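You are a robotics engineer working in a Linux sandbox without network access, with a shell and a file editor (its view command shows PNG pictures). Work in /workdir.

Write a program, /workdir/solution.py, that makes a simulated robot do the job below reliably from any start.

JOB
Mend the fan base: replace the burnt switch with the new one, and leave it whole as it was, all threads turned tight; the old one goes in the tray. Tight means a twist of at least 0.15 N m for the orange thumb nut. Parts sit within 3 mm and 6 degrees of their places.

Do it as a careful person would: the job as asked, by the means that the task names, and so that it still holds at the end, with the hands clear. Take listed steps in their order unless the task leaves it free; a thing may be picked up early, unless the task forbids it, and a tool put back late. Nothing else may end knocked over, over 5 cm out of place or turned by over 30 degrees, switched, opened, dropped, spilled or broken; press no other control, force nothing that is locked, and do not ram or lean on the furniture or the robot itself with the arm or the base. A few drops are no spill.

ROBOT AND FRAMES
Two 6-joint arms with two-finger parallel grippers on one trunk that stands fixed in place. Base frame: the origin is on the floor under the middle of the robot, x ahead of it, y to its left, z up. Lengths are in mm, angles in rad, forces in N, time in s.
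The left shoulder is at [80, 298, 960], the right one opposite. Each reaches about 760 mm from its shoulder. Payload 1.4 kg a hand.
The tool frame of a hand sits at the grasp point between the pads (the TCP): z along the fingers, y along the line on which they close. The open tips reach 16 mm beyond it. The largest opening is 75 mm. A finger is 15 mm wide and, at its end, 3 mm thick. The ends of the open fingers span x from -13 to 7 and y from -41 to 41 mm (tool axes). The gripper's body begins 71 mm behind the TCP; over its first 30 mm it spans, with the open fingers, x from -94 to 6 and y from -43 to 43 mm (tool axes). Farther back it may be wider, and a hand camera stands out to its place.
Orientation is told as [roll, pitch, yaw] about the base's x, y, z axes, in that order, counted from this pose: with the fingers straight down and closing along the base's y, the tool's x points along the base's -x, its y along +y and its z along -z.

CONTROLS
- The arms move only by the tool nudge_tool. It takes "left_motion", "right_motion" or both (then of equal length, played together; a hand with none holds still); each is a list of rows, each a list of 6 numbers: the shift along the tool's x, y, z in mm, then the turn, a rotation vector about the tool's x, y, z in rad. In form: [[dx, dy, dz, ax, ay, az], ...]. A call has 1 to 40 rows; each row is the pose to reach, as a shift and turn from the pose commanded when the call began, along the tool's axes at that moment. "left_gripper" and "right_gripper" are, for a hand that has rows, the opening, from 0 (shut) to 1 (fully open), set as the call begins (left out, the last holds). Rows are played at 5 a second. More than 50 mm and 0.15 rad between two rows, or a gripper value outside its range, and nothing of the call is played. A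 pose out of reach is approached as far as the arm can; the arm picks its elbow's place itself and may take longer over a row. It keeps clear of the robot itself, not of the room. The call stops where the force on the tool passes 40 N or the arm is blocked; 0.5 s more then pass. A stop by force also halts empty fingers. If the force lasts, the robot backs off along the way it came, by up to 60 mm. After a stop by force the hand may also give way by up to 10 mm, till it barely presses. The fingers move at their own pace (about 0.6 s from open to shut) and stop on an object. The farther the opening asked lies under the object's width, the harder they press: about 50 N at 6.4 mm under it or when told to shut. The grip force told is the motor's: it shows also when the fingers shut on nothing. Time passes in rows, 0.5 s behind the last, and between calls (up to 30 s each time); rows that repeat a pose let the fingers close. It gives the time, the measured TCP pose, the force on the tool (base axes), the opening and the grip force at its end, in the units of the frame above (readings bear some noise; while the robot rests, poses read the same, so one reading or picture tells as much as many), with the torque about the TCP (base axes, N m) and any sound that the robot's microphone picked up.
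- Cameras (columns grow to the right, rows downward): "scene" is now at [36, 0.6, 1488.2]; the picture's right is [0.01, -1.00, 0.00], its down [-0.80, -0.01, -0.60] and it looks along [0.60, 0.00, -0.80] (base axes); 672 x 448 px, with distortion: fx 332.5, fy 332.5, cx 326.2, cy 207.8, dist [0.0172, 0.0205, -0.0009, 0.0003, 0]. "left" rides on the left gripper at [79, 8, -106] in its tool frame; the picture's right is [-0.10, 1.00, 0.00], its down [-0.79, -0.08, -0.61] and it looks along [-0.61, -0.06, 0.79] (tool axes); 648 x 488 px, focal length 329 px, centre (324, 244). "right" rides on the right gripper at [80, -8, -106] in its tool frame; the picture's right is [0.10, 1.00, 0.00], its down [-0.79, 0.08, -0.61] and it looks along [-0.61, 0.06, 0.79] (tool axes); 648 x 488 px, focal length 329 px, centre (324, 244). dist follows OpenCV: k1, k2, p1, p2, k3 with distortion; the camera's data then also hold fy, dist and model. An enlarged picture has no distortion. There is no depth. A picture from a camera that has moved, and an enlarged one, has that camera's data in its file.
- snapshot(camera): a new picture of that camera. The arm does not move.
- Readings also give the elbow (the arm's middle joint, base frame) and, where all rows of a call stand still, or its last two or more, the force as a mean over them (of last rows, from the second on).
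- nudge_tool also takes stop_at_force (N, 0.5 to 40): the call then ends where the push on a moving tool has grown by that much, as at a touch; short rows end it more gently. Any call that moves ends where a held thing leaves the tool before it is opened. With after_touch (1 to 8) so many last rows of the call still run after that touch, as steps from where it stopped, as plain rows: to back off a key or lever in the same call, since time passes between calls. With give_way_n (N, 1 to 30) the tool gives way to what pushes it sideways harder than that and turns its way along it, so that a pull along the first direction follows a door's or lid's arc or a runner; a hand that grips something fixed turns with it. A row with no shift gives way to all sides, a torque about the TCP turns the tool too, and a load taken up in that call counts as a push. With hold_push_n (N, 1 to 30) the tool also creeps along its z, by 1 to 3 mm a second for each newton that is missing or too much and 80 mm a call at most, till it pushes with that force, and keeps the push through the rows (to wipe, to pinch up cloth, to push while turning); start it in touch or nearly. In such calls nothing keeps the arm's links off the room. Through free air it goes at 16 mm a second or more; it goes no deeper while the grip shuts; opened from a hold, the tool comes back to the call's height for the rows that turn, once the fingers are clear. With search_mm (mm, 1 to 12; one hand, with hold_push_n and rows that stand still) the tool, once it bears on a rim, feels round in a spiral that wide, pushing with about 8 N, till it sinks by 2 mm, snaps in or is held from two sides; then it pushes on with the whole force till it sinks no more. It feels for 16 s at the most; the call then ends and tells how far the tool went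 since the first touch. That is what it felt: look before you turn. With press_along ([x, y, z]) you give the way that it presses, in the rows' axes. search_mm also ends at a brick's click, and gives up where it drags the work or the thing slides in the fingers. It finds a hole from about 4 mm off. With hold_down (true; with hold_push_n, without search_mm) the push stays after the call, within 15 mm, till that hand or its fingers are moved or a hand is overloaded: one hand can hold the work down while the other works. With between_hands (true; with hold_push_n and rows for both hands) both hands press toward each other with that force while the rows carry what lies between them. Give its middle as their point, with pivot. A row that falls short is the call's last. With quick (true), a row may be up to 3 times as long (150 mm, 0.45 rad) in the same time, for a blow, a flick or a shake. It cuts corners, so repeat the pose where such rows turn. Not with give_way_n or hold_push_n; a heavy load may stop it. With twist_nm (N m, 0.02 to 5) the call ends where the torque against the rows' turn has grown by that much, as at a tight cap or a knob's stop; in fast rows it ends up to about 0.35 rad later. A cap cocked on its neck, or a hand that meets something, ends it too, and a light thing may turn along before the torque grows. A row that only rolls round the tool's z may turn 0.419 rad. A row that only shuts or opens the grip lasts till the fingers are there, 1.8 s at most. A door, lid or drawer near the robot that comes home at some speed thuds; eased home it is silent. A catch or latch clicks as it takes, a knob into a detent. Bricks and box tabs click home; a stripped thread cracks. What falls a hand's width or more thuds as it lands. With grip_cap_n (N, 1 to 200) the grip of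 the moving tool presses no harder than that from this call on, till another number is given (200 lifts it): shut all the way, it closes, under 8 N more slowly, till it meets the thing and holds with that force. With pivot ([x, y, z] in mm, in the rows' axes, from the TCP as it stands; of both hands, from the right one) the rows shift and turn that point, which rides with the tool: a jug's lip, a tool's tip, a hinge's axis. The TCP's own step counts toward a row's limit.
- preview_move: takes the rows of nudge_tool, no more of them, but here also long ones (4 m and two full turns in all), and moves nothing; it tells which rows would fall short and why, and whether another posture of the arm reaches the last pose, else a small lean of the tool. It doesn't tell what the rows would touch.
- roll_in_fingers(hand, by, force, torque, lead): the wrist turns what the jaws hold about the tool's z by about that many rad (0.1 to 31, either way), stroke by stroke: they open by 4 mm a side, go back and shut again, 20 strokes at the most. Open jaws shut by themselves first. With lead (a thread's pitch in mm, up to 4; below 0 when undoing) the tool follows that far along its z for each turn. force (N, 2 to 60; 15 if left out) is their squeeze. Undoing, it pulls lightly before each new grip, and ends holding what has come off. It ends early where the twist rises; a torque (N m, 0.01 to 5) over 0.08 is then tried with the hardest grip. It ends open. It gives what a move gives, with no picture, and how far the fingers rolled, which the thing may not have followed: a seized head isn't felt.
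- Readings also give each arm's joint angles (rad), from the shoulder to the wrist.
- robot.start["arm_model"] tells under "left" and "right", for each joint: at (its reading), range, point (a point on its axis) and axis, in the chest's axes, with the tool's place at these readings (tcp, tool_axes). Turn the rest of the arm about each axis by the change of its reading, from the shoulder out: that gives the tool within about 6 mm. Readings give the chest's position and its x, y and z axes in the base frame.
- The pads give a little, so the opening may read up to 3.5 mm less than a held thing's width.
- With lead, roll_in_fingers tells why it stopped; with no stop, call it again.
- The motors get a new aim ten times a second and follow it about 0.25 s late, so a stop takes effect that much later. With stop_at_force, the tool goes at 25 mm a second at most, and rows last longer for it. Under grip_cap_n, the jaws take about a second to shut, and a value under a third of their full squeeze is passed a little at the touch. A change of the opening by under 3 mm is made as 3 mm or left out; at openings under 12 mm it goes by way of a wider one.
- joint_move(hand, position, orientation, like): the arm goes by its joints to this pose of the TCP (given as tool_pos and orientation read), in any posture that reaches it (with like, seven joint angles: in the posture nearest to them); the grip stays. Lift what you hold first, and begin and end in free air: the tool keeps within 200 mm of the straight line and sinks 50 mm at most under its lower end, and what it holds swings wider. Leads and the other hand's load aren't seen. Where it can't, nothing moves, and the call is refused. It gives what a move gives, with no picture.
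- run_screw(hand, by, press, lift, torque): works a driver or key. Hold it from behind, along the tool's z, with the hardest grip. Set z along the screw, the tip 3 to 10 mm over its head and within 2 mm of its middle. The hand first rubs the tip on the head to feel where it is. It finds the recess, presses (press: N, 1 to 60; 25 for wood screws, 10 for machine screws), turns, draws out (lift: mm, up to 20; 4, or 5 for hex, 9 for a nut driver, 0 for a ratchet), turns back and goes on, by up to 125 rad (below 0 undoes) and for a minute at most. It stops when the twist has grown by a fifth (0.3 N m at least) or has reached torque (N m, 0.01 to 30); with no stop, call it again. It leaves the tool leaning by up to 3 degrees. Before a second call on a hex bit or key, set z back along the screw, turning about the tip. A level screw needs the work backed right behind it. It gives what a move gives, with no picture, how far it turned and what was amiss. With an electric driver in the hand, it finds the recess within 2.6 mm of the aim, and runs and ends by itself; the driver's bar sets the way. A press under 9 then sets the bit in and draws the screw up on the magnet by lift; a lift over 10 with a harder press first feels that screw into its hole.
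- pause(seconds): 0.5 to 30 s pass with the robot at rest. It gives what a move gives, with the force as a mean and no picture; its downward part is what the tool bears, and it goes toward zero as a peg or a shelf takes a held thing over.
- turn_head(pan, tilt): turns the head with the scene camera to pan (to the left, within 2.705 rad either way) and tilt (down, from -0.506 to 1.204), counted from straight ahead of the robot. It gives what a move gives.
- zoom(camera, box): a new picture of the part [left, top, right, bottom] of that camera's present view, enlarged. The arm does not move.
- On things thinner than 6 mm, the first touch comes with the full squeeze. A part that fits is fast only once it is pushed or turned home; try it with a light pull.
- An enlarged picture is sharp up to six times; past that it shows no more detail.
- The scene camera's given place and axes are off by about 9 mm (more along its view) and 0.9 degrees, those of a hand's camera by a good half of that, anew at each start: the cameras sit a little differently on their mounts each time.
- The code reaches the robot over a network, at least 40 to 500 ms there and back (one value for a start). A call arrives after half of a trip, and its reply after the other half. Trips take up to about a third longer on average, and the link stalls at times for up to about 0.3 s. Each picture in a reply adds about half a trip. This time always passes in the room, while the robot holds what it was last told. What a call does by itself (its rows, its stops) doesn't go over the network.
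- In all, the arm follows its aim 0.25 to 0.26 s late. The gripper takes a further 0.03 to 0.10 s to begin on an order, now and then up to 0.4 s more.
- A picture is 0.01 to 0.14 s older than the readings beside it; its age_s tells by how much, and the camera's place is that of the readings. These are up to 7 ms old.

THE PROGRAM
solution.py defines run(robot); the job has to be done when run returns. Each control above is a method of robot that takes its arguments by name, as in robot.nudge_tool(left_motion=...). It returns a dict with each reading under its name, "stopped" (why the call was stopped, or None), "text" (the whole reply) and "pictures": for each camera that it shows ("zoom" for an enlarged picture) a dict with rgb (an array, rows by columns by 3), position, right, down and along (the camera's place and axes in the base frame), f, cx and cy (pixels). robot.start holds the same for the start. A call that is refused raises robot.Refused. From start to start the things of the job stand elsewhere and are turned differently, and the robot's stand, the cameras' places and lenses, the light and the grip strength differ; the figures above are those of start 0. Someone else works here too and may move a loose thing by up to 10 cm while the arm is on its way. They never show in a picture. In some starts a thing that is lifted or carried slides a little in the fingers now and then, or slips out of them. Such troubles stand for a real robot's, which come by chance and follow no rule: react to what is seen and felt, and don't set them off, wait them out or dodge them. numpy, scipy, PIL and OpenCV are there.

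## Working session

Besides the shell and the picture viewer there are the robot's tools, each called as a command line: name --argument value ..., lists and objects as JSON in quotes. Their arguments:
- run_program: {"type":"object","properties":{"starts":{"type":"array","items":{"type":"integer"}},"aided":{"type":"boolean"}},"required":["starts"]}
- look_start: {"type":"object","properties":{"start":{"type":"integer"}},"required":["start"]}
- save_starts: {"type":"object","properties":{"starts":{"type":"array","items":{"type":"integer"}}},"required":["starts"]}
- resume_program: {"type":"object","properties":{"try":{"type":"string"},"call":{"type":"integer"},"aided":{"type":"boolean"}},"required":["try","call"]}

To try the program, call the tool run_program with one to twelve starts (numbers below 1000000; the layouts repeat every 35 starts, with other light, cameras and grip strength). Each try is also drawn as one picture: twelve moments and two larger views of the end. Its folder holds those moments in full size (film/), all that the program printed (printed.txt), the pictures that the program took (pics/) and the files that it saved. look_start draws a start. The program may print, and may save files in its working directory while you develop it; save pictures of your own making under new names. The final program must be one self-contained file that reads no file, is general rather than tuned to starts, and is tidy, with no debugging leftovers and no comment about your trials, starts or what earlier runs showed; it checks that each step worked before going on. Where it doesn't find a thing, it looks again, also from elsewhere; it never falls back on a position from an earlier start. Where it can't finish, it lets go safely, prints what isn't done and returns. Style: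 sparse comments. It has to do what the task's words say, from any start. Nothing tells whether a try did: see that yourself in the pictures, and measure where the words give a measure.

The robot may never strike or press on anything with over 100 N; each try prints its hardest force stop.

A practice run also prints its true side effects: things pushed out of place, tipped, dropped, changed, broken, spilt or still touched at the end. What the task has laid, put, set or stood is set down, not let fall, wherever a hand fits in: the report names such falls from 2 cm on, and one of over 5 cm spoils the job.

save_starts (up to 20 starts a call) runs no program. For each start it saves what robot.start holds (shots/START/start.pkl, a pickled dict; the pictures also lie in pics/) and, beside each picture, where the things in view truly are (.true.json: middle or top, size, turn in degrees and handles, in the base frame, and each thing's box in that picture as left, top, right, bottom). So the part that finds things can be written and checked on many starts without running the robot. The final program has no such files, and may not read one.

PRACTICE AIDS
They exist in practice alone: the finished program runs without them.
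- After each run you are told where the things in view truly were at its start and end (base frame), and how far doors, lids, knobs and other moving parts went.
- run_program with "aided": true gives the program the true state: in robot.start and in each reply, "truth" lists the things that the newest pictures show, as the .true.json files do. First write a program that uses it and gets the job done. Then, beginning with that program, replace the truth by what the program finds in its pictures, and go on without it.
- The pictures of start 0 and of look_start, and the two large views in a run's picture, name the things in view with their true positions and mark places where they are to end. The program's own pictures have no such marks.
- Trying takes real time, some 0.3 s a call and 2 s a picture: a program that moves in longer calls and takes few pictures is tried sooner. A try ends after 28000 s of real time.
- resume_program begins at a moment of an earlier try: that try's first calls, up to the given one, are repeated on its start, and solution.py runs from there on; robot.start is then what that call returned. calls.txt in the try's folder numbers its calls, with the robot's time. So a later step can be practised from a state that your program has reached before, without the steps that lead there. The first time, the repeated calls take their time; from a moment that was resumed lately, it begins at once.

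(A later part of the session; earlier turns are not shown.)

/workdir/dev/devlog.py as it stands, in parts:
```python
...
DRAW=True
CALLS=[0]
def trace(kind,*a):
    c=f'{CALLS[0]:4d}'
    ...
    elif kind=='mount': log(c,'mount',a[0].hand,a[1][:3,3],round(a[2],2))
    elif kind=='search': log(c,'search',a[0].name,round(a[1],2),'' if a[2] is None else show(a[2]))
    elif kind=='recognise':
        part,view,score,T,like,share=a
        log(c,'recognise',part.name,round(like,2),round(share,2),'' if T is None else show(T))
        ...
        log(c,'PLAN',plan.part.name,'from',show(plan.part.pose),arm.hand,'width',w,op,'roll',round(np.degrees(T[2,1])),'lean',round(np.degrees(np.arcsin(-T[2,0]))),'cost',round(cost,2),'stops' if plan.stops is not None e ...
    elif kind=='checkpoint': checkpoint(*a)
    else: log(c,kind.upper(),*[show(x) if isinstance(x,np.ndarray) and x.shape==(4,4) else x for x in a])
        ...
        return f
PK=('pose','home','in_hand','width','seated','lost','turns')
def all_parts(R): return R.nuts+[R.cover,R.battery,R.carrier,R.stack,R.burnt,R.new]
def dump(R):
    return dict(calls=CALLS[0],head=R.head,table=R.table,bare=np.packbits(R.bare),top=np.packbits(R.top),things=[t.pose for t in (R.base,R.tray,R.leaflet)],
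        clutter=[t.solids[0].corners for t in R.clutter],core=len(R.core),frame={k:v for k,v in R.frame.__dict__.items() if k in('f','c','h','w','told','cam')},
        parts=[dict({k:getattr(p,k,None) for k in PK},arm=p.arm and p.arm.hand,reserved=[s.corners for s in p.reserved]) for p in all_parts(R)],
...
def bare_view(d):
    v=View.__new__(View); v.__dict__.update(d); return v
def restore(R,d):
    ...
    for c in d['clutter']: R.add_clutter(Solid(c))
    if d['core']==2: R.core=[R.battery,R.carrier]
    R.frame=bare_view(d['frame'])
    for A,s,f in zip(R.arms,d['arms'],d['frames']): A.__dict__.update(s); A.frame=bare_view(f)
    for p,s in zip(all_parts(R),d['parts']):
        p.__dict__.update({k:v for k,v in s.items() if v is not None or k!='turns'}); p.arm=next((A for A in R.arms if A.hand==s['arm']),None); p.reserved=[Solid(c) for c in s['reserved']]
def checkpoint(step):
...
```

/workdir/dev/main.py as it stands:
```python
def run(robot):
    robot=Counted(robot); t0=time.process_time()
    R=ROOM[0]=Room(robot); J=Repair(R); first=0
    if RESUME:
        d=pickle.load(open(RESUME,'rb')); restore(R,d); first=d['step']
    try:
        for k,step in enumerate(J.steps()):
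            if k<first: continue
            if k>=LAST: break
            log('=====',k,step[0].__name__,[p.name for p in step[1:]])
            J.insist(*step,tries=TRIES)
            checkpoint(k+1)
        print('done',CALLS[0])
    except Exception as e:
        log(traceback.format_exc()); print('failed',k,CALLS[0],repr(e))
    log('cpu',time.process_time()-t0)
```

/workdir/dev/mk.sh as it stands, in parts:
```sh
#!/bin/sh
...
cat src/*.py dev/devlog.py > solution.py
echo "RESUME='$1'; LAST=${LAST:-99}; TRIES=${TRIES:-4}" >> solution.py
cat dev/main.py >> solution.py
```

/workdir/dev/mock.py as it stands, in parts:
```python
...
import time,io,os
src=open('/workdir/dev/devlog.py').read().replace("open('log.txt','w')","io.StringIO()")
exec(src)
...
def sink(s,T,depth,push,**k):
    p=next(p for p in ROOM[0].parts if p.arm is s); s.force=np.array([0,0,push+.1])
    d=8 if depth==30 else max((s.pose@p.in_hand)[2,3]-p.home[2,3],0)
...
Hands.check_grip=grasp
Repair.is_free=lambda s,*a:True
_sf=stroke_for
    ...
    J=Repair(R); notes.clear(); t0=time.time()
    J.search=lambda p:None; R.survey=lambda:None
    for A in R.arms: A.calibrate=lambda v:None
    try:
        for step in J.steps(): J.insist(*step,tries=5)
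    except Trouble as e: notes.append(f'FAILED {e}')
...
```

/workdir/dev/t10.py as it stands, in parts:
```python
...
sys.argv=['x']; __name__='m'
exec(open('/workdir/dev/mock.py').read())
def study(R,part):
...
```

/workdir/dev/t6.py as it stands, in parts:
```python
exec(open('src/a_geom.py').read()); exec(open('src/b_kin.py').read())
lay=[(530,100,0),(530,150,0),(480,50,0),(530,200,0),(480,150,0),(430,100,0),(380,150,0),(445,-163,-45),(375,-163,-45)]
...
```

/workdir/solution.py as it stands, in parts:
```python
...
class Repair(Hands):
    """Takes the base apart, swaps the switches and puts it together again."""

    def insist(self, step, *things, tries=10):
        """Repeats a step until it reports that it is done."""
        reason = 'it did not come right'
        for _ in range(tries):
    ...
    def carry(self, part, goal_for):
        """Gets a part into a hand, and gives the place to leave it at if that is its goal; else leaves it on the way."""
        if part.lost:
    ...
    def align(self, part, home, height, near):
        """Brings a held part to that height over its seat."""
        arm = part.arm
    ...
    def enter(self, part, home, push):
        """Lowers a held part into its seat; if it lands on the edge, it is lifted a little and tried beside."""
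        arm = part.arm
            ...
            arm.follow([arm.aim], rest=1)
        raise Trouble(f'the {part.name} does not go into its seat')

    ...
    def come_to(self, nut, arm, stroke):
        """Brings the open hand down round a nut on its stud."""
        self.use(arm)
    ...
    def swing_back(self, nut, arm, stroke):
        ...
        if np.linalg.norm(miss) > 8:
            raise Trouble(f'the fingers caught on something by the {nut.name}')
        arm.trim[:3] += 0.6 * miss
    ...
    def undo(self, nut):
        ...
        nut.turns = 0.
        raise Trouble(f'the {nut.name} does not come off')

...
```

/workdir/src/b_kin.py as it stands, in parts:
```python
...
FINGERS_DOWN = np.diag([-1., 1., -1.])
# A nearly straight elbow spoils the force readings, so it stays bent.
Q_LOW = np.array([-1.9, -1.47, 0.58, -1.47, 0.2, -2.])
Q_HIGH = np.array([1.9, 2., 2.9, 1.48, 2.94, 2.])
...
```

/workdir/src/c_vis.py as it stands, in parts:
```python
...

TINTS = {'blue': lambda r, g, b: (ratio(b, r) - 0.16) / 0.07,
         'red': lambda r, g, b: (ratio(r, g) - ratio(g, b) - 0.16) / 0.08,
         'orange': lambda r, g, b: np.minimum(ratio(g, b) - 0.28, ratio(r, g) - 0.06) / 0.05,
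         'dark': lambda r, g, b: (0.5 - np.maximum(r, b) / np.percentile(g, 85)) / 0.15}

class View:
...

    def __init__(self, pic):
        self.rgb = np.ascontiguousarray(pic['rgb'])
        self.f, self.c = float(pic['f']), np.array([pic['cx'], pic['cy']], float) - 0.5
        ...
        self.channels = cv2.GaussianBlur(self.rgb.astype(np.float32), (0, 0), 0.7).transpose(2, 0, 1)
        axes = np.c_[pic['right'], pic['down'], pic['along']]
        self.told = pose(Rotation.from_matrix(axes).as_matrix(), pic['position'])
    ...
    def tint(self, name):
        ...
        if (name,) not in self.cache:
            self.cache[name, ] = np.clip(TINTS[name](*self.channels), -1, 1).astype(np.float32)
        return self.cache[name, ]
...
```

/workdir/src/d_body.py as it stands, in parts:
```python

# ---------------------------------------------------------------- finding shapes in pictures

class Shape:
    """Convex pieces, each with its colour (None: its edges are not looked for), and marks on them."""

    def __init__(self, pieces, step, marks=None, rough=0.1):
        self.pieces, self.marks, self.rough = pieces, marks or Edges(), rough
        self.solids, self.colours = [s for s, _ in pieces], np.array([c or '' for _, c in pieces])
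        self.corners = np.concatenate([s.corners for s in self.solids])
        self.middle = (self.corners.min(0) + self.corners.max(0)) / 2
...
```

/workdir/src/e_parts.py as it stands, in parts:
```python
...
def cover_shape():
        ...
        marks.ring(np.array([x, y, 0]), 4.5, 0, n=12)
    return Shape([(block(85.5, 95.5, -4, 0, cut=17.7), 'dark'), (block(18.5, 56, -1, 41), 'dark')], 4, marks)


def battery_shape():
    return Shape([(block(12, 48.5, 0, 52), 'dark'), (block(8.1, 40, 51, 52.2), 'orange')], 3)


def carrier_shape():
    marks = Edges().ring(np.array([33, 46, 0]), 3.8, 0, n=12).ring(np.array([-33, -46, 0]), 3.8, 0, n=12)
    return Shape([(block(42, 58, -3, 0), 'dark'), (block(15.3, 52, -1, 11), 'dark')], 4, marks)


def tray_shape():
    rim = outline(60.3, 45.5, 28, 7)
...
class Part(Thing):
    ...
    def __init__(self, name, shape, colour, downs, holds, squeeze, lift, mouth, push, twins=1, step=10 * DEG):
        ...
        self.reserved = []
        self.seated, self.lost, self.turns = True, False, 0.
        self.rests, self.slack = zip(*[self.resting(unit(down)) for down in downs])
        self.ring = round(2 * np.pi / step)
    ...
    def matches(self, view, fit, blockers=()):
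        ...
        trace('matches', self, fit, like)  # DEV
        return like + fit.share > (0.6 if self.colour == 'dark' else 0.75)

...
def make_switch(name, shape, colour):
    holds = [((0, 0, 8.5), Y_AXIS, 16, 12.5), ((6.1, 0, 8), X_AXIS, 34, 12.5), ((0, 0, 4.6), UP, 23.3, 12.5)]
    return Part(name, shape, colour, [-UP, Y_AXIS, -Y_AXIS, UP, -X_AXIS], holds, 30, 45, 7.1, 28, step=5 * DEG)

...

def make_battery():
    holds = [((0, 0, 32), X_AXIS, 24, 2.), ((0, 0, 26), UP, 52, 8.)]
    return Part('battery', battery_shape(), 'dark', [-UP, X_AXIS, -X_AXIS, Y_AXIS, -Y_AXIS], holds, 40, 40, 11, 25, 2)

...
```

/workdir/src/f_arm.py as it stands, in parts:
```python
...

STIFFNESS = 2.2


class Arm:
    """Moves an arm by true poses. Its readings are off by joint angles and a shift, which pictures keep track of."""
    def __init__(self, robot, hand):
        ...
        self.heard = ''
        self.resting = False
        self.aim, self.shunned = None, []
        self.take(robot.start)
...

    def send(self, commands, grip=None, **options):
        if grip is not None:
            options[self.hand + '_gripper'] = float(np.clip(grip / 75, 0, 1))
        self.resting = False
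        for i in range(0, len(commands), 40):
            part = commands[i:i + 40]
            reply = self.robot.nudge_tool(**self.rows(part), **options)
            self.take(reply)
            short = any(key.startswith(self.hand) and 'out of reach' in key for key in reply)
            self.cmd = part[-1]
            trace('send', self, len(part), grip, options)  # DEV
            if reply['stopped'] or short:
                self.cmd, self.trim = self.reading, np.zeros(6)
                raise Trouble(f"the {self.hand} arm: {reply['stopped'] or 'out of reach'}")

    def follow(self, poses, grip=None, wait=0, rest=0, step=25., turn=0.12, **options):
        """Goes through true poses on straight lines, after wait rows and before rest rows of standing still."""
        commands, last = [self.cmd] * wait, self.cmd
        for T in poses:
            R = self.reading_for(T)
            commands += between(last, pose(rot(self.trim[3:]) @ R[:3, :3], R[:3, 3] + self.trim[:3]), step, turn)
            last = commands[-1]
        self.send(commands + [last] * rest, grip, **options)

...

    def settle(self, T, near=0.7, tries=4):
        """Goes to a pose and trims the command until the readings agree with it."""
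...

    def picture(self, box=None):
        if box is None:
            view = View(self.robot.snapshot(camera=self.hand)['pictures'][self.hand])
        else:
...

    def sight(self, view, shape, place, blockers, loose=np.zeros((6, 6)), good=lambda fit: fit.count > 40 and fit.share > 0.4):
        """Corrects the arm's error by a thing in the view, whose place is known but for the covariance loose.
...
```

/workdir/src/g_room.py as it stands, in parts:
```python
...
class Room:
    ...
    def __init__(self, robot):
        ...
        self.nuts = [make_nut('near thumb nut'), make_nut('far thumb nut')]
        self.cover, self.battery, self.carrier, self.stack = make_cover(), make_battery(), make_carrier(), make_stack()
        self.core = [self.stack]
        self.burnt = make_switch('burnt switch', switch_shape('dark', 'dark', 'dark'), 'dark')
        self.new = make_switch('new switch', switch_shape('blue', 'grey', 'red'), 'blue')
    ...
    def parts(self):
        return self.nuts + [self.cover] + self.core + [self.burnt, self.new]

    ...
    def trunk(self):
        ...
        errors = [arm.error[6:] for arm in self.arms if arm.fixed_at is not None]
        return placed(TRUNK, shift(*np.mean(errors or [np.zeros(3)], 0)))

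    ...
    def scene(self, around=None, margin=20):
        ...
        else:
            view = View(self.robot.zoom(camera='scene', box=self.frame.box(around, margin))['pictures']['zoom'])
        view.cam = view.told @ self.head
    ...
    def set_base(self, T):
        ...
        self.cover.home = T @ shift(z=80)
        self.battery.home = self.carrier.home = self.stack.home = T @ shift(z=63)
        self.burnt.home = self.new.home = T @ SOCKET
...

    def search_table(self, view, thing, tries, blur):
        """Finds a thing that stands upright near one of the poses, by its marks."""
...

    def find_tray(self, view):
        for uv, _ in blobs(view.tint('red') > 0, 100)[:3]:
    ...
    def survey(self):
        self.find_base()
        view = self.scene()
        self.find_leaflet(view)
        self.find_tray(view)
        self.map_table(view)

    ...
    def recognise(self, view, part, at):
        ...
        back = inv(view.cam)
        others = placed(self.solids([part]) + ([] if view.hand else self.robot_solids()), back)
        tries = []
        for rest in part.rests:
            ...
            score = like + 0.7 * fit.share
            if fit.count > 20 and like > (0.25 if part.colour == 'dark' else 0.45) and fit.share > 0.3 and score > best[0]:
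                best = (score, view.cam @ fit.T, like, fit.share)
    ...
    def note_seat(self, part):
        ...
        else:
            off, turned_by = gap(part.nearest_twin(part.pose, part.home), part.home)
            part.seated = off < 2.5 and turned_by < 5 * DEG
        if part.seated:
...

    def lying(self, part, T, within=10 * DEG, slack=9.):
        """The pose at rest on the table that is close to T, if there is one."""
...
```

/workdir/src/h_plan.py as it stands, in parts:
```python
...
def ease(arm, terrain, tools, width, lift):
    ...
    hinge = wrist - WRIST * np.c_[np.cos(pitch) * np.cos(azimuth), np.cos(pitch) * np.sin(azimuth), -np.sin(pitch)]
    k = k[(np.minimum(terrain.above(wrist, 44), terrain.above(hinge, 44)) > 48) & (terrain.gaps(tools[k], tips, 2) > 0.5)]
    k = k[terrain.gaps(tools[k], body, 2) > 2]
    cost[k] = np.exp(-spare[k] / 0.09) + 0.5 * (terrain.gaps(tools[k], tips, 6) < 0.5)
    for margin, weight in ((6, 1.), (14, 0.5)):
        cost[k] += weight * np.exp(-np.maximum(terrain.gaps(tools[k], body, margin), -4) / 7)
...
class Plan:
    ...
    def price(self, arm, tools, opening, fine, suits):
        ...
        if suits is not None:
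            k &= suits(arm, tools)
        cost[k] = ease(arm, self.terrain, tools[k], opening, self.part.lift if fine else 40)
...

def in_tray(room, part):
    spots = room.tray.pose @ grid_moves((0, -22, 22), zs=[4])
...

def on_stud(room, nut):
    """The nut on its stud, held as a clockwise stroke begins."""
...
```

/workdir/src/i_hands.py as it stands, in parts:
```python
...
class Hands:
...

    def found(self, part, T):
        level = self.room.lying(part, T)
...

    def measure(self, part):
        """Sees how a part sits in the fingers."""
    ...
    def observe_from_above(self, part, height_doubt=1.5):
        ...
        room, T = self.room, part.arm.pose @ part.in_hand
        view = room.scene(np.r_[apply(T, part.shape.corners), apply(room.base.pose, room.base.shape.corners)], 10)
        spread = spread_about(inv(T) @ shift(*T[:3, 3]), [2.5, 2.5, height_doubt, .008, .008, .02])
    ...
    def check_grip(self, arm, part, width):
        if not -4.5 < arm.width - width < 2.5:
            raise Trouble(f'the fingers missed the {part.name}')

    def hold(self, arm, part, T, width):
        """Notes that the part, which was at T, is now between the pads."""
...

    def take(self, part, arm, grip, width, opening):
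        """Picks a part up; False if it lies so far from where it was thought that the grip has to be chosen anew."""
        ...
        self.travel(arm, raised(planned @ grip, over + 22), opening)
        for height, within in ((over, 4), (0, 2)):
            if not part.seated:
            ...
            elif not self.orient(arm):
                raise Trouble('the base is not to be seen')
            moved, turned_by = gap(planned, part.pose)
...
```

```bash
cd /workdir && cp -r src /tmp/src_018 && python - <<'EOF'
import re
def sub(path, old, new, count=1):
    s=open(path).read()
    assert s.count(old)>=1, (path, old)
    open(path,'w').write(s.replace(old,new,count))
def between(path, a, b, new):
    s=open(path).read(); i=s.index(a); j=s.index(b,i) if b else len(s)
    open(path,'w').write(s[:i]+new+s[j:])

sub('src/b_kin.py',"""# A nearly straight elbow spoils the force readings, so it stays bent.
Q_LOW = np.array([-1.9, -1.47, 0.58,""","""Q_LOW = np.array([-1.9, -1.47, 0.42,""")

# pictures
sub('src/c_vis.py',"""TINTS = {'blue': lambda r, g, b: (ratio(b, r) - 0.16) / 0.07,
         'red': lambda r, g, b: (ratio(r, g) - ratio(g, b) - 0.16) / 0.08,
         'orange': lambda r, g, b: np.minimum(ratio(g, b) - 0.28, ratio(r, g) - 0.06) / 0.05,
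         'dark': lambda r, g, b: (0.5 - np.maximum(r, b) / np.percentile(g, 85)) / 0.15}""",
"""TINTS = {'blue': lambda r, g, b, white: (ratio(b, r) - 0.16) / 0.07,
         'red': lambda r, g, b, white: (ratio(r, g) - ratio(g, b) - 0.16) / 0.08,
         'orange': lambda r, g, b, white: np.minimum(ratio(g, b) - 0.28, ratio(r, g) - 0.06) / 0.05,
         'dark': lambda r, g, b, white: (0.5 - np.maximum(r, b) / white) / 0.15}""")
sub('src/c_vis.py',"""    def __init__(self, pic):
        self.rgb""","""    def __init__(self, pic, earlier=None):
        self.rgb""")
sub('src/c_vis.py',"""        axes = np.c_[pic['right']""","""        self.white = max(np.percentile(self.channels.max(0), 85), 0.8 * earlier.white if earlier else 1)
        axes = np.c_[pic['right']""")
sub('src/c_vis.py',"TINTS[name](*self.channels)","TINTS[name](*self.channels, self.white)")

# shapes
sub('src/d_body.py','''and marks on them."""

    def __init__(self, pieces, step, marks=None, rough=0.1):
        self.pieces, self.marks, self.rough = pieces, marks or Edges(), rough''','''and marks on them.

    rim: the edges by which it is looked for on the table. rough: how far the true surface strays from the pieces."""

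    def __init__(self, pieces, step, marks=None, rim=None, rough=0.1):
        self.pieces, self.marks, self.rim, self.rough = pieces, marks or Edges(), rim or marks, rough''')
sub('src/e_parts.py',"""    return Shape([(block(85.5, 95.5, -4, 0, cut=17.7), 'dark'), (block(18.5, 56, -1, 41), 'dark')], 4, marks)""",
"""    rim = Edges().loop(outline(85.5, 95.5, 0, 17.7), 1, 'dark', 6)
    return Shape([(block(85.5, 95.5, -4, 0, cut=17.7), 'dark'), (block(18.5, 56, -1, 41), 'dark')], 4, marks, rim)""")
between('src/e_parts.py','def battery_shape','def tray_shape','''def battery_shape():
    """The battery with its carrier, in which it sits so tight that they move as one."""
    pieces = [(block(12, 48.5, 0, 52), 'dark'), (block(8.1, 40, 51, 52.2), 'orange'),
              (block(42, 58, -3, 0), 'dark'), (block(15.3, 52, -1, 11), 'dark')]
    marks = Edges().ring(np.array([33, 46, 0]), 3.8, 0, n=12).ring(np.array([-33, -46, 0]), 3.8, 0, n=12)
    rim = Edges().loop(outline(42, 58, 0), 1, 'dark', 5).loop(outline(8.1, 40, 52.2), 1, 'orange')
    return Shape(pieces, 3.5, marks, rim)


''')
between('src/e_parts.py','def make_battery',None,'''def make_battery():
    return Part('battery', battery_shape(), 'dark', [-UP], [((0, 0, 32), X_AXIS, 24, 2.)], 40, 40, 6, 8, 2)
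''')
sub('src/e_parts.py',"((0, 0, 8.5), Y_AXIS, 16, 12.5)","((0, 0, 9.5), Y_AXIS, 16, 12.5)")
sub('src/e_parts.py',"holds, 30, 45, 7.1, 28, step","holds, 40, 45, 7.1, 33, step")
sub('src/e_parts.py',"""        self.seated, self.lost, self.turns = True, False, 0.
""","""        self.seated, self.lost, self.doubt, self.turns = True, False, 4., 0.
""")
sub('src/e_parts.py',"""        return like + fit.share > (0.6 if self.colour == 'dark' else 0.75)""",
"""        if self.colour == 'dark':
            return like + fit.share > 0.6 or (fit.share > 0.55 and fit.count > 60)
        return like + fit.share > 0.75""")

# arm
sub('src/f_arm.py',"STIFFNESS = 2.2\n","STIFFNESS = 2.4\nMOST_TRIM = np.array([12, 12, 12, .06, .06, .06])\n")
sub('src/f_arm.py',"""        self.resting = False
        self.aim, self.shunned = None, []""","""        self.resting = False
        self.frame, self.aim, self.shunned = None, None, []""")
between('src/f_arm.py','    def send(self','    def follow','''    def send(self, commands, grip=None, **options):
        """Plays the commands; gives True if a twist stop that was asked for ended them."""
        if grip is not None:
            options[self.hand + '_gripper'] = float(np.clip(grip / 75, 0, 1))
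        self.resting = False
        for i in range(0, len(commands), 40):
            part = commands[i:i + 40]
            reply = self.robot.nudge_tool(**self.rows(part), **options)
            self.take(reply)
            short = any(key.startswith(self.hand) and 'out of reach' in key for key in reply)
            self.cmd = part[-1]
            trace('send', self, len(part), grip, options)  # DEV
            if reply['stopped'] or short:
                self.cmd = self.reading
                if 'twist_nm' in options and any(word in (reply['stopped'] or '') for word in ('twist', 'torque')):
                    return True
                self.trim = np.zeros(6)
                raise Trouble(f"the {self.hand} arm: {reply['stopped'] or 'out of reach'}")
        return False

''')
sub('src/f_arm.py',"        self.send(commands + [last] * rest, grip, **options)","        return self.send(commands + [last] * rest, grip, **options)")
between('src/f_arm.py','    def settle','    def picture','''    def steer(self, T, gains):
        self.trim = np.clip(self.trim + np.multiply(gains, self.miss(T)), -MOST_TRIM, MOST_TRIM)

    def settle(self, T, near=0.7, top=9.):
        """Comes down to a pose in steps, so that the joints' friction acts one way, and steers by the readings."""
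        for limit in (2 * near, np.inf):
            for k, height in enumerate([*np.linspace(top, 0, max(4, int(top / 6))), 0, 0]):
                self.follow([raised(T, height)], rest=int(k == 0))
                miss = self.miss(T)
                off, askew = np.abs(miss[:3]).max(), np.linalg.norm(miss[3:]) > DEG
                if height == 0 and off < near and not askew:
                    return
                self.steer(raised(T, height), 0.7 * np.array([1, 1, k > 0 and (height > 0 or miss[2] < 0)] + [askew] * 3))
            if off < limit:
                return
            top = 9.

    def sink(self, T, depth, push, step=2.):
        """Goes down from T in steps until the upward force reaches push or something snaps; gives the pose then aimed at."""
        for down in np.arange(step, depth + step, step):
            height = self.pose[2, 3]
            self.follow([raised(T, -down)])
            if self.force[2] > push or 'snap' in self.heard:
                break
            if self.pose[2, 3] < height - step / 3:
                self.steer(T, [0.5, 0.5, 0, 0, 0, 0])
        return raised(T, -down)

    def pull(self, force):
        """Draws upward with no more than that force; gives whether the hand came up."""
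        command, height = self.cmd, self.pose[2, 3]
        for up in np.arange(5, 24 + force / 1.5, 3):
            self.send([raised(command, up)])
            if self.force[2] < -force:
                break
            if self.pose[2, 3] > height + 6 and self.force[2] > -8:
                return True
        self.send([command])
        return False

    def relax(self):
        """Gives way until hardly any force is left."""
        for _ in range(4):
            self.send([shift(*np.clip(self.force / STIFFNESS, -15, 15)) @ self.cmd])
            if np.linalg.norm(self.force) < 4.5:
                return

''')
sub('src/f_arm.py',"['pictures'][self.hand])","['pictures'][self.hand], self.frame)")
sub('src/f_arm.py',"['pictures']['zoom'])","['pictures']['zoom'], self.frame)")
sub('src/f_arm.py',"loose=np.zeros((6, 6)), good=lambda fit: fit.count > 40 and fit.share > 0.4):","loose=np.zeros((6, 6)), good=convincing):")
sub('src/f_arm.py',"class Arm:",'''def convincing(fit):
    return fit.count > 24 and fit.share > (0.4 if fit.count > 40 else 0.75)


class Arm:''')

# room
between('src/g_room.py',"        self.cover, self.battery, self.carrier","        self.burnt = make","        self.cover, self.battery = make_cover(), make_battery()\n")
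sub('src/g_room.py',"self.nuts + [self.cover] + self.core + [self.burnt, self.new]","self.nuts + [self.cover, self.battery, self.burnt, self.new]")
sub('src/g_room.py',"self.battery.home = self.carrier.home = self.stack.home = T","self.battery.home = T")
sub('src/g_room.py',"shift(*np.mean(errors or [np.zeros(3)], 0))","shift(*0.7 * np.mean(errors or [np.zeros(3)], 0))")
sub('src/g_room.py',"['pictures']['zoom'])","['pictures']['zoom'], self.frame)")
between('src/g_room.py','    def search_table','    def find_tray','''    def obstacles(self, view, thing):
        """What may hide a thing from a view, in its camera's frame."""
        return placed(self.blockers(thing) + (self.trunk()[:1] if view.hand else self.robot_solids()), inv(view.cam))

    def search_table(self, view, thing, tries, blur):
        """Finds a thing that stands upright near one of the poses, by its rim."""
        back, others = inv(view.cam), self.obstacles(view, thing)
        scores = score_poses(view, thing.shape.rim.thinned(60), back @ tries, blur)
        best, least = (0.5, None), 60 if view.hand else 20
        for _ in range(4):
            T = tries[scores.argmax()]
            fit = track(view, thing.shape, back @ T, np.diag(np.square([5, 5, 2.5, .01, .01, .04])), others)
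            if fit.count > least and fit.share > best[0]:
                best = (fit.share, levelled(view.cam @ fit.T))
            scores[np.linalg.norm(tries[:, :2, 3] - T[:2, 3], axis=1) < 15] = 0
        trace('search', thing, *best, view)  # DEV
        if best[1] is not None:
            thing.pose = raised(best[1], tries[0, 2, 3] - best[1][2, 3])
        return best[1] is not None

    def find_moved(self, view, thing):
        """Finds a large thing on the table round the place where it was."""
        height = self.table - thing.shape.corners[:, 2].min()
        around = shift(*thing.pose[:2, 3], height) @ grid_moves(span(130, 5), span(130, 5), turns=np.arange(0, np.pi, 5 * DEG))
        room_left = ndimage.distance_transform_edt(self.top & ~footprint(self.base.solids)) * CELL
        tries = around[room_left[cells(around[:, :3, 3])] > 30]
        return len(tries) > 0 and self.search_table(view, thing, tries, round(max(1.5, 2.5 * view.f / gap(view.cam, thing.pose)[0]), 1))

''')
sub('src/g_room.py',"""        self.find_tray(view)
        self.map_table(view)""","""        if not self.find_tray(view):
            sides = (self.face(apply(self.base.pose, [0, y, 0])) for y in (-400, 400))
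            if not any(self.find_tray(side) for side in sides):
                raise Trouble('the tray is not to be seen')
            view = self.face(self.base.middle)
        self.map_table(view)""")
sub('src/g_room.py',"""        self.find_base()
        view = self.scene()""","""        self.find_base()
        self.clutter = []
        view = self.scene()""")
sub('src/g_room.py',"        others = placed(self.solids([part]) + ([] if view.hand else self.robot_solids()), back)\n","        others = self.obstacles(view, part)\n")
sub('src/g_room.py',"""            if fit.count > 20 and like > (0.25 if part.colour == 'dark' else 0.45) and fit.share > 0.3 and score > best[0]:""",
"""            sure = fit.count > 20 and fit.share > 0.3 if part.small else fit.count > 60 and fit.share > 0.5
            if sure and like > (0.25 if part.colour == 'dark' else 0.45) and score > best[0]:""")
sub('src/g_room.py',"""            off, turned_by = gap(part.nearest_twin(part.pose, part.home), part.home)
            part.seated = off < 2.5 and turned_by < 5 * DEG""","""            off = untwist(inv(part.home) @ part.nearest_twin(part.pose, part.home))
            # The housing's rim makes a seated cover look larger, and so nearer.
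            high = 5 if part is self.cover else 2.5
            part.seated = np.linalg.norm(off[:2]) < 2.5 and abs(off[2]) < high and np.linalg.norm(off[3:]) < 4 * DEG""")
sub('src/g_room.py',"    def lying(self","""    def holds(self, part):
        \"\"\"Whether a part lies in the tray.\"\"\"
        return part.arm is None and not part.lost and (np.abs(apply(inv(self.tray.pose), part.middle)) < (52, 38, 26)).all()

    def lying(self""".replace('def holds','def in_tray'))

# planning
between('src/h_plan.py',"    k = k[(np.minimum(terrain.above(wrist","    for margin, weight in ((6, 1.)","""    # A nearly straight elbow spoils the force readings.
    cost[k] = np.exp(-spare[k] / 0.09) + np.exp((0.56 - q[:, 2]) / 0.09)
    cost[k[np.minimum(terrain.above(wrist, 44), terrain.above(hinge, 44)) < 48]] = np.inf
    for points, margin, least, price in ((tips, 2, 0.5, np.inf), (body, 0, 0, np.inf), (body, 2, 2, 3), (tips, 6, 0.5, 0.5)):
        k = np.flatnonzero(np.isfinite(cost))
        cost[k[terrain.gaps(tools[k], points, margin) < least]] += price
""")
sub('src/h_plan.py',"            k &= suits(arm, tools)","            k[k] = suits(arm, tools[k])")
sub('src/h_plan.py',"def in_tray(room, part):","def tray_floor(room, part):")
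between('src/h_plan.py','def on_stud',None,'''def about(nut, angles):
    """The motions that turn things about a nut's stud."""
    return nut.home @ grid_moves(turns=angles) @ inv(nut.home)


def on_stud(room, nut):
    """The nut on its stud, held so that the hand can go on clockwise."""
    terrain = room.terrain([nut])

    def suits(arm, tools):
        return np.all([ease(arm, terrain, M @ tools, nut.opening(nut.widths[0]), 18) < 4 for M in about(nut, [-24 * DEG, -48 * DEG])], 0)

    return Goal(nut.home @ grid_moves(turns=np.arange(45) * 8 * DEG), suits=suits)
''')

# hands
between('src/i_hands.py','    def found(self','    def measure','''    def found(self, part, T, doubt):
        level = self.room.lying(part, T)
        part.pose, part.lost, part.doubt = T if level is None else level, False, doubt
        self.room.note_seat(part)

    def spot(self, view, part, close_up, doubt):
        """Looks for a part in a picture, and in enlarged parts of it."""
        room = self.room
        if not part.small and room.find_moved(view, part):
            self.found(part, part.pose, doubt)
            return True
        for at in room.hints(view, part)[:3] if part.small or not view.hand else []:
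            T = room.recognise(close_up([at], 1.8 * part.shape.radius), part, at)
            if T is not None:
                self.found(part, T, doubt)
                return True
        return False

    def look_for(self, arm, part):
        view = arm.picture()
        self.orient(arm, view)
        return self.spot(view, part, arm.close_up, 4)

    def look_at(self, point, part):
        """Looks for a part round a point, with the hand that gets the better view."""
        views = [(arm, *vantage(self.room, arm, point, 190 if part.small else 280, [part])) for arm in self.room.arms]
        arm, tool, _ = min(views, key=lambda view: view[2])
        if tool is None:
            return False
        self.use(arm)
        self.travel(arm, tool, 75)
        return self.look_for(arm, part)

    def search(self, part):
        """Looks for a part with the hand that is out, then with the head, then in the places that the head cannot see."""
        room = self.room
        if any(self.look_for(arm, part) for arm in room.arms if not arm.resting):
            return
        for arm in room.arms:
            self.rest(arm)
        view = room.face(room.base.middle if part.pose is None else part.middle)
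        if self.spot(view, part, room.scene, 7):
            if part.small:
                self.look_at(part.middle, part)
        elif not any(self.look_at(point, part) for point in room.hints(view, part)[:4] + room.unseen(view, part)):
            raise Trouble(f'the {part.name} is not to be found')

    def locate(self, arm, part, within):
        """Sees just where a part lies that is expected within so many mm."""
        room = self.room
        self.orient(arm)
        view = arm.close_up(apply(part.pose, part.shape.corners), 8 + 2.5 * within)
        level, turn = room.lying(part, part.pose, 2 * DEG, 1) is not None, min(within / part.shape.radius, 0.12)
        loose = loose_at(part, [within, within] + ([0.3, .004, .004] if level else [within, turn, turn]) + [turn])
        T = arm.sight(view, part.shape, part.pose, room.blockers(part), loose, lambda fit: part.matches(view, fit, room.obstacles(view, part)))
        if T is not None:
            level = room.lying(part, T, 4 * DEG, 3)
            part.pose, part.doubt = T if level is None else level, 4
        elif not self.look_for(arm, part):
            part.lost = True
            raise Trouble(f'the {part.name} is not where it was')

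    def locate_tray(self, arm):
        """Sees just where the tray stands, and gives how it has moved."""
        room, tray, before = self.room, self.room.tray, self.room.tray.pose
        view = arm.picture()
        T = arm.sight(view, tray.shape, tray.pose, room.blockers(tray), loose_at(tray, [5, 5, 1, .004, .004, .04]))
        if T is not None:
            tray.pose = raised(levelled(T), room.table - T[2, 3])
            return tray.pose @ inv(before)
        if not room.find_moved(view, tray):
            self.rest(arm)
            room.find_tray(room.face(tray.middle))
        raise Trouble('the tray is not where it was')

''')
sub('src/i_hands.py',"        view = room.scene(np.r_[apply(T, part.shape.corners)","        if not room.frame.inside(room.frame.pixel(T[:3, 3]), 90):\n            room.face(room.base.middle)\n        view = room.scene(np.r_[apply(T, part.shape.corners)")
sub('src/i_hands.py',"-4.5 < arm.width - width < 2.5","-4.5 < arm.width - width < 1.3")
between('src/i_hands.py',"        for height, within in ((over, 4), (0, 2)):",None,'''        for height, within in ((over, part.doubt), (0, 2)):
            if not part.seated:
                self.locate(arm, part, within)
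            elif not self.orient(arm):
                raise Trouble('the base is not to be seen')
            moved, turned_by = gap(planned, part.pose)
            if moved > 7 or turned_by > 7 * DEG:
                return False
            arm.aim = part.pose @ grip
            arm.settle(raised(arm.aim, height), 1.2 if height else 0.7, 9 if height else over)
        arm.shut(part.squeeze)
        self.check_grip(arm, part, width)
        held = self.between_pads(arm, part, part.pose)
        if not arm.pull(32):
            raise Trouble(f'the {part.name} does not come loose')
        self.hold(arm, part, held, width)
        arm.follow([raised(arm.aim, part.lift)], rest=1, step=8)
        self.measure(part)
        return True

    def let_go(self, part):
        arm = part.arm
        arm.relax()
        part.pose = arm.pose @ part.in_hand
        arm.open(part.opening(part.width))
        part.arm = None
        arm.follow([raised(arm.pose, self.headroom(part, arm.pose) + 12)], rest=1, step=8)

    def put_down(self, part, target, in_tray=False):
        arm, room = part.arm, self.room
        self.travel(arm, raised(target, 45 if in_tray else 25) @ inv(part.in_hand))
        self.observe(part)
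        if in_tray:
            target = self.locate_tray(arm) @ target
        arm.aim = target @ inv(part.in_hand)
        if not np.isfinite(ease(arm, room.terrain(), raised(arm.aim, 3)[None], part.opening(part.width), 20)[0]):
            raise Trouble(f'the {part.name} has slid in the fingers')
        arm.settle(raised(arm.aim, 8), 2)
        arm.sink(raised(arm.aim, 8), 30, 4)
        if arm.force[2] < 4 or (arm.pose @ part.in_hand)[2, 3] > target[2, 3] + 9:
            raise Trouble(f'the {part.name} did not meet the table where expected')
        self.let_go(part)
        level = room.lying(part, part.pose, 25 * DEG)
        part.pose = part.pose if level is None or in_tray else level
        self.locate(arm, part, 3)

    def recover(self):
        """Gets the hand that is out into free air, and notes if it has lost what it held."""
        for arm in self.room.arms:
            part = self.load(arm)
            if arm.resting:
                continue
            if arm.aim is not None:
                arm.shunned.append(arm.aim)
            try:
                if part:
                    arm.shut(part.squeeze)
                if part and abs(arm.width - part.width) > 5:
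                    part.pose, part.arm, part.lost = arm.pose @ part.in_hand, None, True
                if not self.load(arm):
                    arm.open(min(75, max(arm.width + 10, 30)))
                if arm.pose[2, 3] < self.room.table + 170 and arm.pull(32):
                    arm.follow([raised(arm.pose, 20)], rest=1, step=8)
            except Trouble as trouble:
                print(trouble)
''')
between('src/i_hands.py','    def hold(self','    def take(self','''    def between_pads(self, arm, part, T):
        """A part's pose in the tool frame, once the pads have shut on it at T."""
        held = inv(arm.pose) @ T
        axis = np.eye(3)[np.abs(held[1, :3]).argmax()] if part.twins < 3 else unit(held[1, :3] * [1, 1, 0] + [0, 0, round(held[1, 2])])
        centre = part.grip_centre(axis)
        R = swing(held[:3, :3] @ axis * np.sign(held[1, :3] @ axis), Y_AXIS) @ held[:3, :3]
        return pose(R, apply(held, centre) * [1, 0, 1] - R @ centre)

    def hold(self, arm, part, in_hand, width):
        part.arm, part.in_hand, part.width, part.seated, part.lost = arm, in_hand, width, False, False

''')
EOF
cat > src/j_job.py <<'EOF'


# ---------------------------------------------------------------- the job

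TIGHT = 0.42  # as read; the joints' friction makes up about 0.1 N m of it


class Repair(Hands):
    """Takes the base apart, swaps the switches and puts it together again."""

    def insist(self, step, *things, tries=8):
        """Repeats a step until it reports that it is done."""
        troubles = []
        for _ in range(3 * tries):
            try:
                if step(*things):
                    return
            except (Trouble, self.room.robot.Refused) as trouble:
                troubles.append(trouble)
                trace('trouble', trouble)  # DEV
                self.recover()
                if len(troubles) == tries:
                    break
        raise Trouble(troubles[-1] if troubles else 'it did not come right')

    def carry(self, part, goal_for):
        """Gets a part into a hand, and gives the place to leave it at if that is its goal; else leaves it on the way."""
        plan = Plan(self.room, part, goal_for(self.room, part))
        if part.arm is None and not self.take(part, *plan.grip()):
            return None
        target, last = plan.place()
        trace('place', part.name, target, last)  # DEV
        if last:
            return target
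        self.put_down(part, target)
        return None

    def find(self, part):
        if part.lost:
            self.search(part)

    def set_aside(self, part):
        self.find(part)
        if part.arm is None and self.room.lying(part, part.pose) is not None and self.room.out_of_the_way(part):
            part.reserved = []
            return True
        target = self.carry(part, parking)
        if target is not None:
            self.put_down(part, target)
        return False

    def discard(self, part):
        self.find(part)
        if not self.room.in_tray(part):
            target = self.carry(part, tray_floor)
            if target is not None:
                self.put_down(part, target, in_tray=True)
        return self.room.in_tray(part)

    # ------------------------------------------------------------ seating

    def align(self, part, home, height, near):
        """Brings a held part to that height over its seat."""
        arm = part.arm
        for k in range(3):
            arm.aim = raised(home, height) @ inv(part.in_hand)
            arm.settle(arm.aim, 0.75 * near)
            if not self.observe(part) or part is self.room.cover:
                self.observe_from_above(part)
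            arm.aim = raised(home, height) @ inv(part.in_hand)
            miss = arm.miss(arm.aim)
            if np.linalg.norm(miss[:2]) < near and abs(miss[2]) < 3 and np.linalg.norm(miss[3:]) < (1 + near / 2) * DEG:
                return

    def height(self, part, home):
        return (part.arm.pose @ part.in_hand)[2, 3] - home[2, 3]

    def enter(self, part, home, push):
        """Lowers a held part into its seat; if it lands on the edge, it is lifted a little and tried beside."""
        arm = part.arm
        self.travel(arm, raised(home, part.lift) @ inv(part.in_hand))
        if not self.observe(part):
            self.observe_from_above(part)
        for aside in [(0, 0), (0, 0), (1.5, 0), (-1.5, 0), (0, 1.5), (0, -1.5)]:
            self.align(part, home @ shift(*aside), part.mouth + 4, 1.2)
            arm.heard = ''
            pressed = arm.sink(arm.aim, part.mouth + 18, push)
            trace('enter', part.name, arm.pose @ part.in_hand, self.height(part, home))  # DEV
            if self.height(part, home) < part.mouth / 2 or part in self.room.nuts:
                return pressed
        raise Trouble(f'the {part.name} does not go into its seat')

    def put_back(self, part):
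        self.find(part)
        home = self.carry(part, in_seat)
        if home is None:
            return False
        arm = part.arm
        pressed = self.enter(part, home, 5)
        if 'snap' not in arm.heard:
            arm.sink(pressed, 26, part.push)
        fast, arm.heard = part is not self.room.new or 'snap' in arm.heard, ''
        self.let_go(part)
        return self.check_seat(arm, part, home) and fast

    def check_seat(self, arm, part, expected):
        part.pose = expected
        self.locate(arm, part, 2)
        trace('seat', part.name, part.pose)  # DEV
        self.room.note_seat(part)
        return part.seated

    # ------------------------------------------------------------ thumb nuts

    def at_nut(self, nut, tools, more=0.):
        return raised(tools, PITCH * np.clip(nut.turns, 0, THREAD) + more)

    def come_to(self, nut, arm, stroke):
        """Brings the open hand down round a nut on its stud."""
        self.use(arm)
        self.travel(arm, raised(stroke[-1], 24), nut.opening(nut.widths[0]))
        self.orient(arm)
        arm.follow(raised(stroke[::-1], 24), rest=1, turn=0.15)
        if not self.orient(arm):
            raise Trouble('the base is not to be seen')
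        arm.aim = self.at_nut(nut, stroke[0])
        arm.settle(arm.aim, 1.2, 18)
        # Should the turning be broken off, the nut has to be looked at anew.
        nut.lost = True

    def turn(self, nut, arm, stroke, force, **stop):
        """Grips a nut and turns it; gives the part of the stroke that was made before the twist rose."""
        if arm.follow(self.at_nut(nut, stroke), 0, wait=1, turn=0.15, grip_cap_n=force, **stop):
            stroke = stroke[:np.clip(np.argmin([gap(T, arm.pose)[1] for T in stroke]) + 1, 2, len(stroke) - 1)]
        nut.turns += sweep(stroke)
        self.check_grip(arm, nut, nut.widths[0])
        return stroke

    def swing_back(self, nut, arm, stroke):
        begin = self.at_nut(nut, stroke[0])
        arm.follow([*self.at_nut(nut, stroke[::-1], 3), begin], nut.opening(nut.widths[0]), wait=1, turn=0.15)
        miss = np.linalg.norm(arm.miss(begin)[:3])
        if miss > 10:
            raise Trouble(f'the fingers caught on something by the {nut.name}')
        arm.steer(begin, [0.6, 0.6, 0.6, 0, 0, 0])
        if miss > 2.5:
            arm.settle(begin, 1.5)

    def lift_off(self, nut, arm, stroke):
        """Pulls lightly at the nut at the end of a stroke, and keeps it if it comes off."""
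        held = self.between_pads(arm, nut, arm.pose @ inv(stroke[-1]) @ turned(nut.home, 2 * np.pi * sweep(stroke)))
        if not arm.pull(7):
            return False
        self.hold(arm, nut, held, nut.widths[0])
        arm.follow([raised(stroke[-1], nut.lift)], rest=1, step=8)
        self.measure(nut)
        return True

    def undo(self, nut):
        arm, stroke = stroke_for(self.room, nut)
        self.come_to(nut, arm, stroke)
        while nut.turns < 2 * THREAD:
            self.turn(nut, arm, stroke, nut.squeeze if nut.turns > 0.6 else 45)
            if nut.turns > THREAD - 0.3 and self.lift_off(nut, arm, stroke):
                return
            self.swing_back(nut, arm, stroke)
        raise Trouble(f'the {nut.name} does not come off')

    def take_off(self, nut):
        self.find(nut)
        if nut.seated:
            self.undo(nut)
        return self.set_aside(nut)

    def start_thread(self, nut):
        """Sets a nut on its stud and gives it a first turn under a light push."""
        home = self.carry(nut, on_stud)
        if home is None:
            return
        arm = nut.arm
        pressed = self.enter(nut, home, nut.push)
        stroke = about(nut, np.arange(22) * -8 * DEG)
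        costs = ease(arm, self.room.terrain(), stroke @ home @ inv(nut.in_hand), nut.opening(nut.width), 18)
        stroke = stroke[:max(7, np.r_[costs > 4, True].argmax())] @ pressed
        arm.follow(stroke, turn=0.15)
        trace('started', arm.pose @ nut.in_hand)  # DEV
        self.let_go(nut)
        if self.check_seat(arm, nut, raised(nut.home, THREAD * PITCH)):
            nut.turns = THREAD + sweep(stroke)

    def tighten(self, nut, arm, stroke):
        """Turns on slowly with a hard grip; gives whether the nut got tight."""
        arm.shut(45)
        self.check_grip(arm, nut, nut.widths[0])
        stroke = about(nut, np.arange(min(20, int(-sweep(stroke) * 120))) * -3 * DEG) @ stroke[0]
        for k, T in enumerate(stroke[1:], 2):
            arm.follow([self.at_nut(nut, T)])
            if arm.torque[2] > TIGHT:
                arm.follow([self.at_nut(nut, stroke[k - 2])], nut.opening(nut.widths[0]), wait=1)
                return True
        nut.turns += sweep(stroke)
        self.swing_back(nut, arm, stroke)
        return False

    def put_on(self, nut):
        self.find(nut)
        if not nut.seated:
            self.start_thread(nut)
            return False
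        arm, stroke = stroke_for(self.room, nut)
        stroke, proof = stroke[::-1], nut.turns - 1
        self.come_to(nut, arm, stroke)
        while nut.turns > -2.5:
            made = self.turn(nut, arm, stroke, nut.squeeze, twist_nm=0.15)
            if nut.turns < proof:
                proof = -np.inf
                if self.lift_off(nut, arm, made):
                    raise Trouble(f'the {nut.name} has not caught its thread')
            self.swing_back(nut, arm, made)
            if len(made) < len(stroke) and self.tighten(nut, arm, stroke):
                trace('tight', nut.turns)  # DEV
                arm.follow([raised(arm.pose, 22)], rest=1, step=8)
                nut.lost = False
                if self.check_seat(arm, nut, nut.home) and nut.turns < 2.5:
                    return True
                if nut.seated:
                    self.undo(nut)
                raise Trouble(f'the {nut.name} binds before it is down')
        raise Trouble(f'the {nut.name} does not get tight')

    # ------------------------------------------------------------ all of it

    def get_ready(self):
        room = self.room
        for arm in room.arms:
            if arm.frame is None:
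                arm.calibrate(View(room.robot.start['pictures'][arm.hand]))
        for arm in sorted(room.arms, key=lambda arm: arm.pose[2, 3]):
            self.rest(arm)
        if not room.top.any():
            room.survey()
        self.search(room.new)
        for part in (room.cover, room.battery):
            goal = parking(room, part)
            costs = Plan(room, part, goal).costs(goal.poses).min((1, 2)) + goal.costs
            part.reserved = placed(part.shape.solids, goal.poses[costs.argmin()])
        return True

    def withdraw(self):
        """Sets down what a hand still holds, and takes the hands away."""
        for part in self.room.parts:
            if part.arm:
                self.set_aside(part)
                return False
        for arm in self.room.arms:
            self.rest(arm)
        return True

    def steps(self):
        room = self.room
        return [('find the parts', self.get_ready),
                *[(f'take off the {nut.name}', self.take_off, nut) for nut in room.nuts],
                ('take off the cover', self.set_aside, room.cover),
                ('take out the battery', self.set_aside, room.battery),
                ('put the burnt switch in the tray', self.discard, room.burnt),
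                ('fit the new switch', self.put_back, room.new),
                ('put the battery back', self.put_back, room.battery),
                ('put the cover back', self.put_back, room.cover),
                *[(f'screw on the {nut.name}', self.put_on, nut) for nut in room.nuts]]


def run(robot):
    repair = Repair(Room(robot))
    steps = repair.steps()
    for k, (_, *step) in enumerate(steps):
        try:
            repair.insist(*step)
        except Trouble as trouble:
            print(f'Stopped: {trouble}. Not done: {"; ".join(left[0] for left in steps[k:])}.')
            break
    else:
        print('The switch is replaced and the base is whole again.')
    try:
        repair.insist(repair.withdraw, tries=3)
    except Trouble as trouble:
        print(f'The hands are not clear: {trouble}.')
EOF
python - <<'EOF'
def sub(path, old, new, count=1):
    s=open(path).read()
    assert s.count(old)>=1, (path, old)
    open(path,'w').write(s.replace(old,new,count))
sub('/workdir/src/g_room.py',"    def in_tray(self","""    def out_of_the_way(self, part):
        taken = self.base.solids + [s for other in self.parts if other is not part for s in other.reserved]
        return not (footprint(part.solids) & footprint(taken)).any()

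    def in_tray(self""")
p='/workdir/dev/devlog.py'
sub(p,"R.nuts+[R.cover,R.battery,R.carrier,R.stack,R.burnt,R.new]","R.parts")
sub(p,"core=len(R.core),","")
sub(p,"    if d['core']==2: R.core=[R.battery,R.carrier]\n","    if len(d['parts'])==8: d['parts']=d['parts'][:3]+d['parts'][5:]\n")
sub(p,"'lost','turns')","'lost','turns','doubt')")
sub(p,"if v is not None or k!='turns'","if v is not None or k not in('turns','doubt')")
sub(p,"if k in('f','c','h','w','told','cam')","if k in('f','c','h','w','told','cam','white')",2)
sub(p,"v=View.__new__(View); ","v=View.__new__(View); v.white=150; ")
sub(p,"""    elif kind=='search': log(c,'search',a[0].name,round(a[1],2),'' if a[2] is None else show(a[2]))""",
"""    elif kind=='search':
        log(c,'search',a[0].name,round(a[1],2),'' if a[2] is None else show(a[2]))
        if a[2] is not None: overlay('search',a[3],a[0].shape,inv(a[3].cam)@a[2])""")
open('/workdir/dev/main.py','w').write('''def run(robot):
    robot=Counted(robot); t0=time.process_time()
    R=ROOM[0]=Room(robot); J=Repair(R); first=0
    if RESUME:
        d=pickle.load(open(RESUME,'rb')); restore(R,d); first=d['step']
    try:
        for k,(name,*step) in enumerate(J.steps()):
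            if k<first: continue
            if k>=LAST: break
            log('=====',k,name)
            J.insist(*step,tries=TRIES)
            checkpoint(k+1)
        J.insist(J.withdraw,tries=3)
        print('done',CALLS[0],'troubles',TROUBLES)
    except Exception as e:
        log(traceback.format_exc()); print('failed',k,CALLS[0],repr(e),TROUBLES)
    log('cpu',time.process_time()-t0)
''')
sub(p,"    elif kind=='checkpoint'","    elif kind=='trouble': log(c,'TROUBLE',a[0]); TROUBLES.append(CALLS[0])\n    elif kind=='checkpoint'")
sub(p,"CALLS=[0]\n","CALLS=[0]; TROUBLES=[]\n")
p='/workdir/dev/mock.py'
sub(p,"Repair.is_free=lambda s,*a:True","""Arm.pull=lambda s,f: f>10 or any(n.turns>5.5 and n.lost for n in ROOM[0].nuts)
Hands.locate_tray=lambda s,a:np.eye(4)
Repair.tighten=lambda s,*a:True
_turn=Repair.turn
def turn(s,nut,arm,stroke,f,**k):
    m=_turn(s,nut,arm,stroke,f,**k); return m[:-1] if k and nut.turns<0 else m
Repair.turn=turn""")
sub(p,"s.force=np.array([0,0,push+.1])","s.force=np.array([0,0,push+.1]); s.heard='snap'")
sub(p,"J.insist(*step,tries=5)","J.insist(*step[1:],tries=5)")
sub(p,"    for A in R.arms: A.calibrate=lambda v:None\n","")
sub(p,"J.search=lambda p:None","J.search=lambda p:setattr(p,'lost',False)")
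EOF
sed -i 's/TRIES:-4/TRIES:-6/' dev/mk.sh; time python dev/mock.py 0 5 7 8 2>&1 | tail -20
```

```text
0 [530. 150.] nea:l25/176 >-22,182 far:l30/64 >-150,-10 cove:l-10(1.9) >-6,342 batt:l-0(2.2) >-134,246 burn:l35(1.8) >13,-249 new:r10(8.9) >-15,-391* new:r50(5.6) >-153,-143* new:l-0(0.3) >0,-4 batt:l-0(0.1) >0,0 cove:l-10(0.3) near:l-10(0.1) >-56,68 far:l30(0.6) >56,-68 15s
5 [ 410. -127.] nea:l20/168 >-153,88 far:r-10/96 >197,-285 cove:r50(4.7) >-63,292 batt:r-0(2.2) >322,-319 burn:r5(0.2) >29,-240 new:rV-15(13.9) >-158,49* new:r50(5.5) >147,-274* new:r5(0.2) >0,-4 batt:r-0(0.0) >0,0 cove:r50(2.8) near:r0(0.1) >-56,68 far:r-0(0.0) >56,-68 14s
7 [480. 150.] nea:l25/176 >-20,182 far:l15/72 >108,214 cove:l-0(1.8) >28,342 batt:l-0(1.6) >-100,230 burn:l20(0.7) >-9,-230 new:lV20(16.3) >-149,-66* new:r50(5.2) >-151,-79* new:l0(0.3) >0,-4 batt:l-0(0.1) >0,0 cove:l-0(0.1) near:l-10(0.1) >-56,68 far:l20(0.2) >56,-68 15s
8 [530. 150.] nea:l25/176 >-118,198 far:l30/64 >-38,-186 cove:l-10(1.8) >-6,310 batt:l-0(2.6) >-86,470 burn:l40(2.7) >68,-214 new:l50(5.3) >-139,259* new:l10(0.2) >0,-4 batt:l-0(0.2) >0,0 cove:l-10(0.2) near:l-10(0.1) >-56,68 far:l30(0.6) >56,-68 10s
real	0m56.580s
user	0m53.:00s
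sys	0m2.695s
```

```bash
cd /workdir && sh dev/mk.sh && python -c "import ast;ast.parse(open('solution.py').read())"
```

```text
(no output)
```

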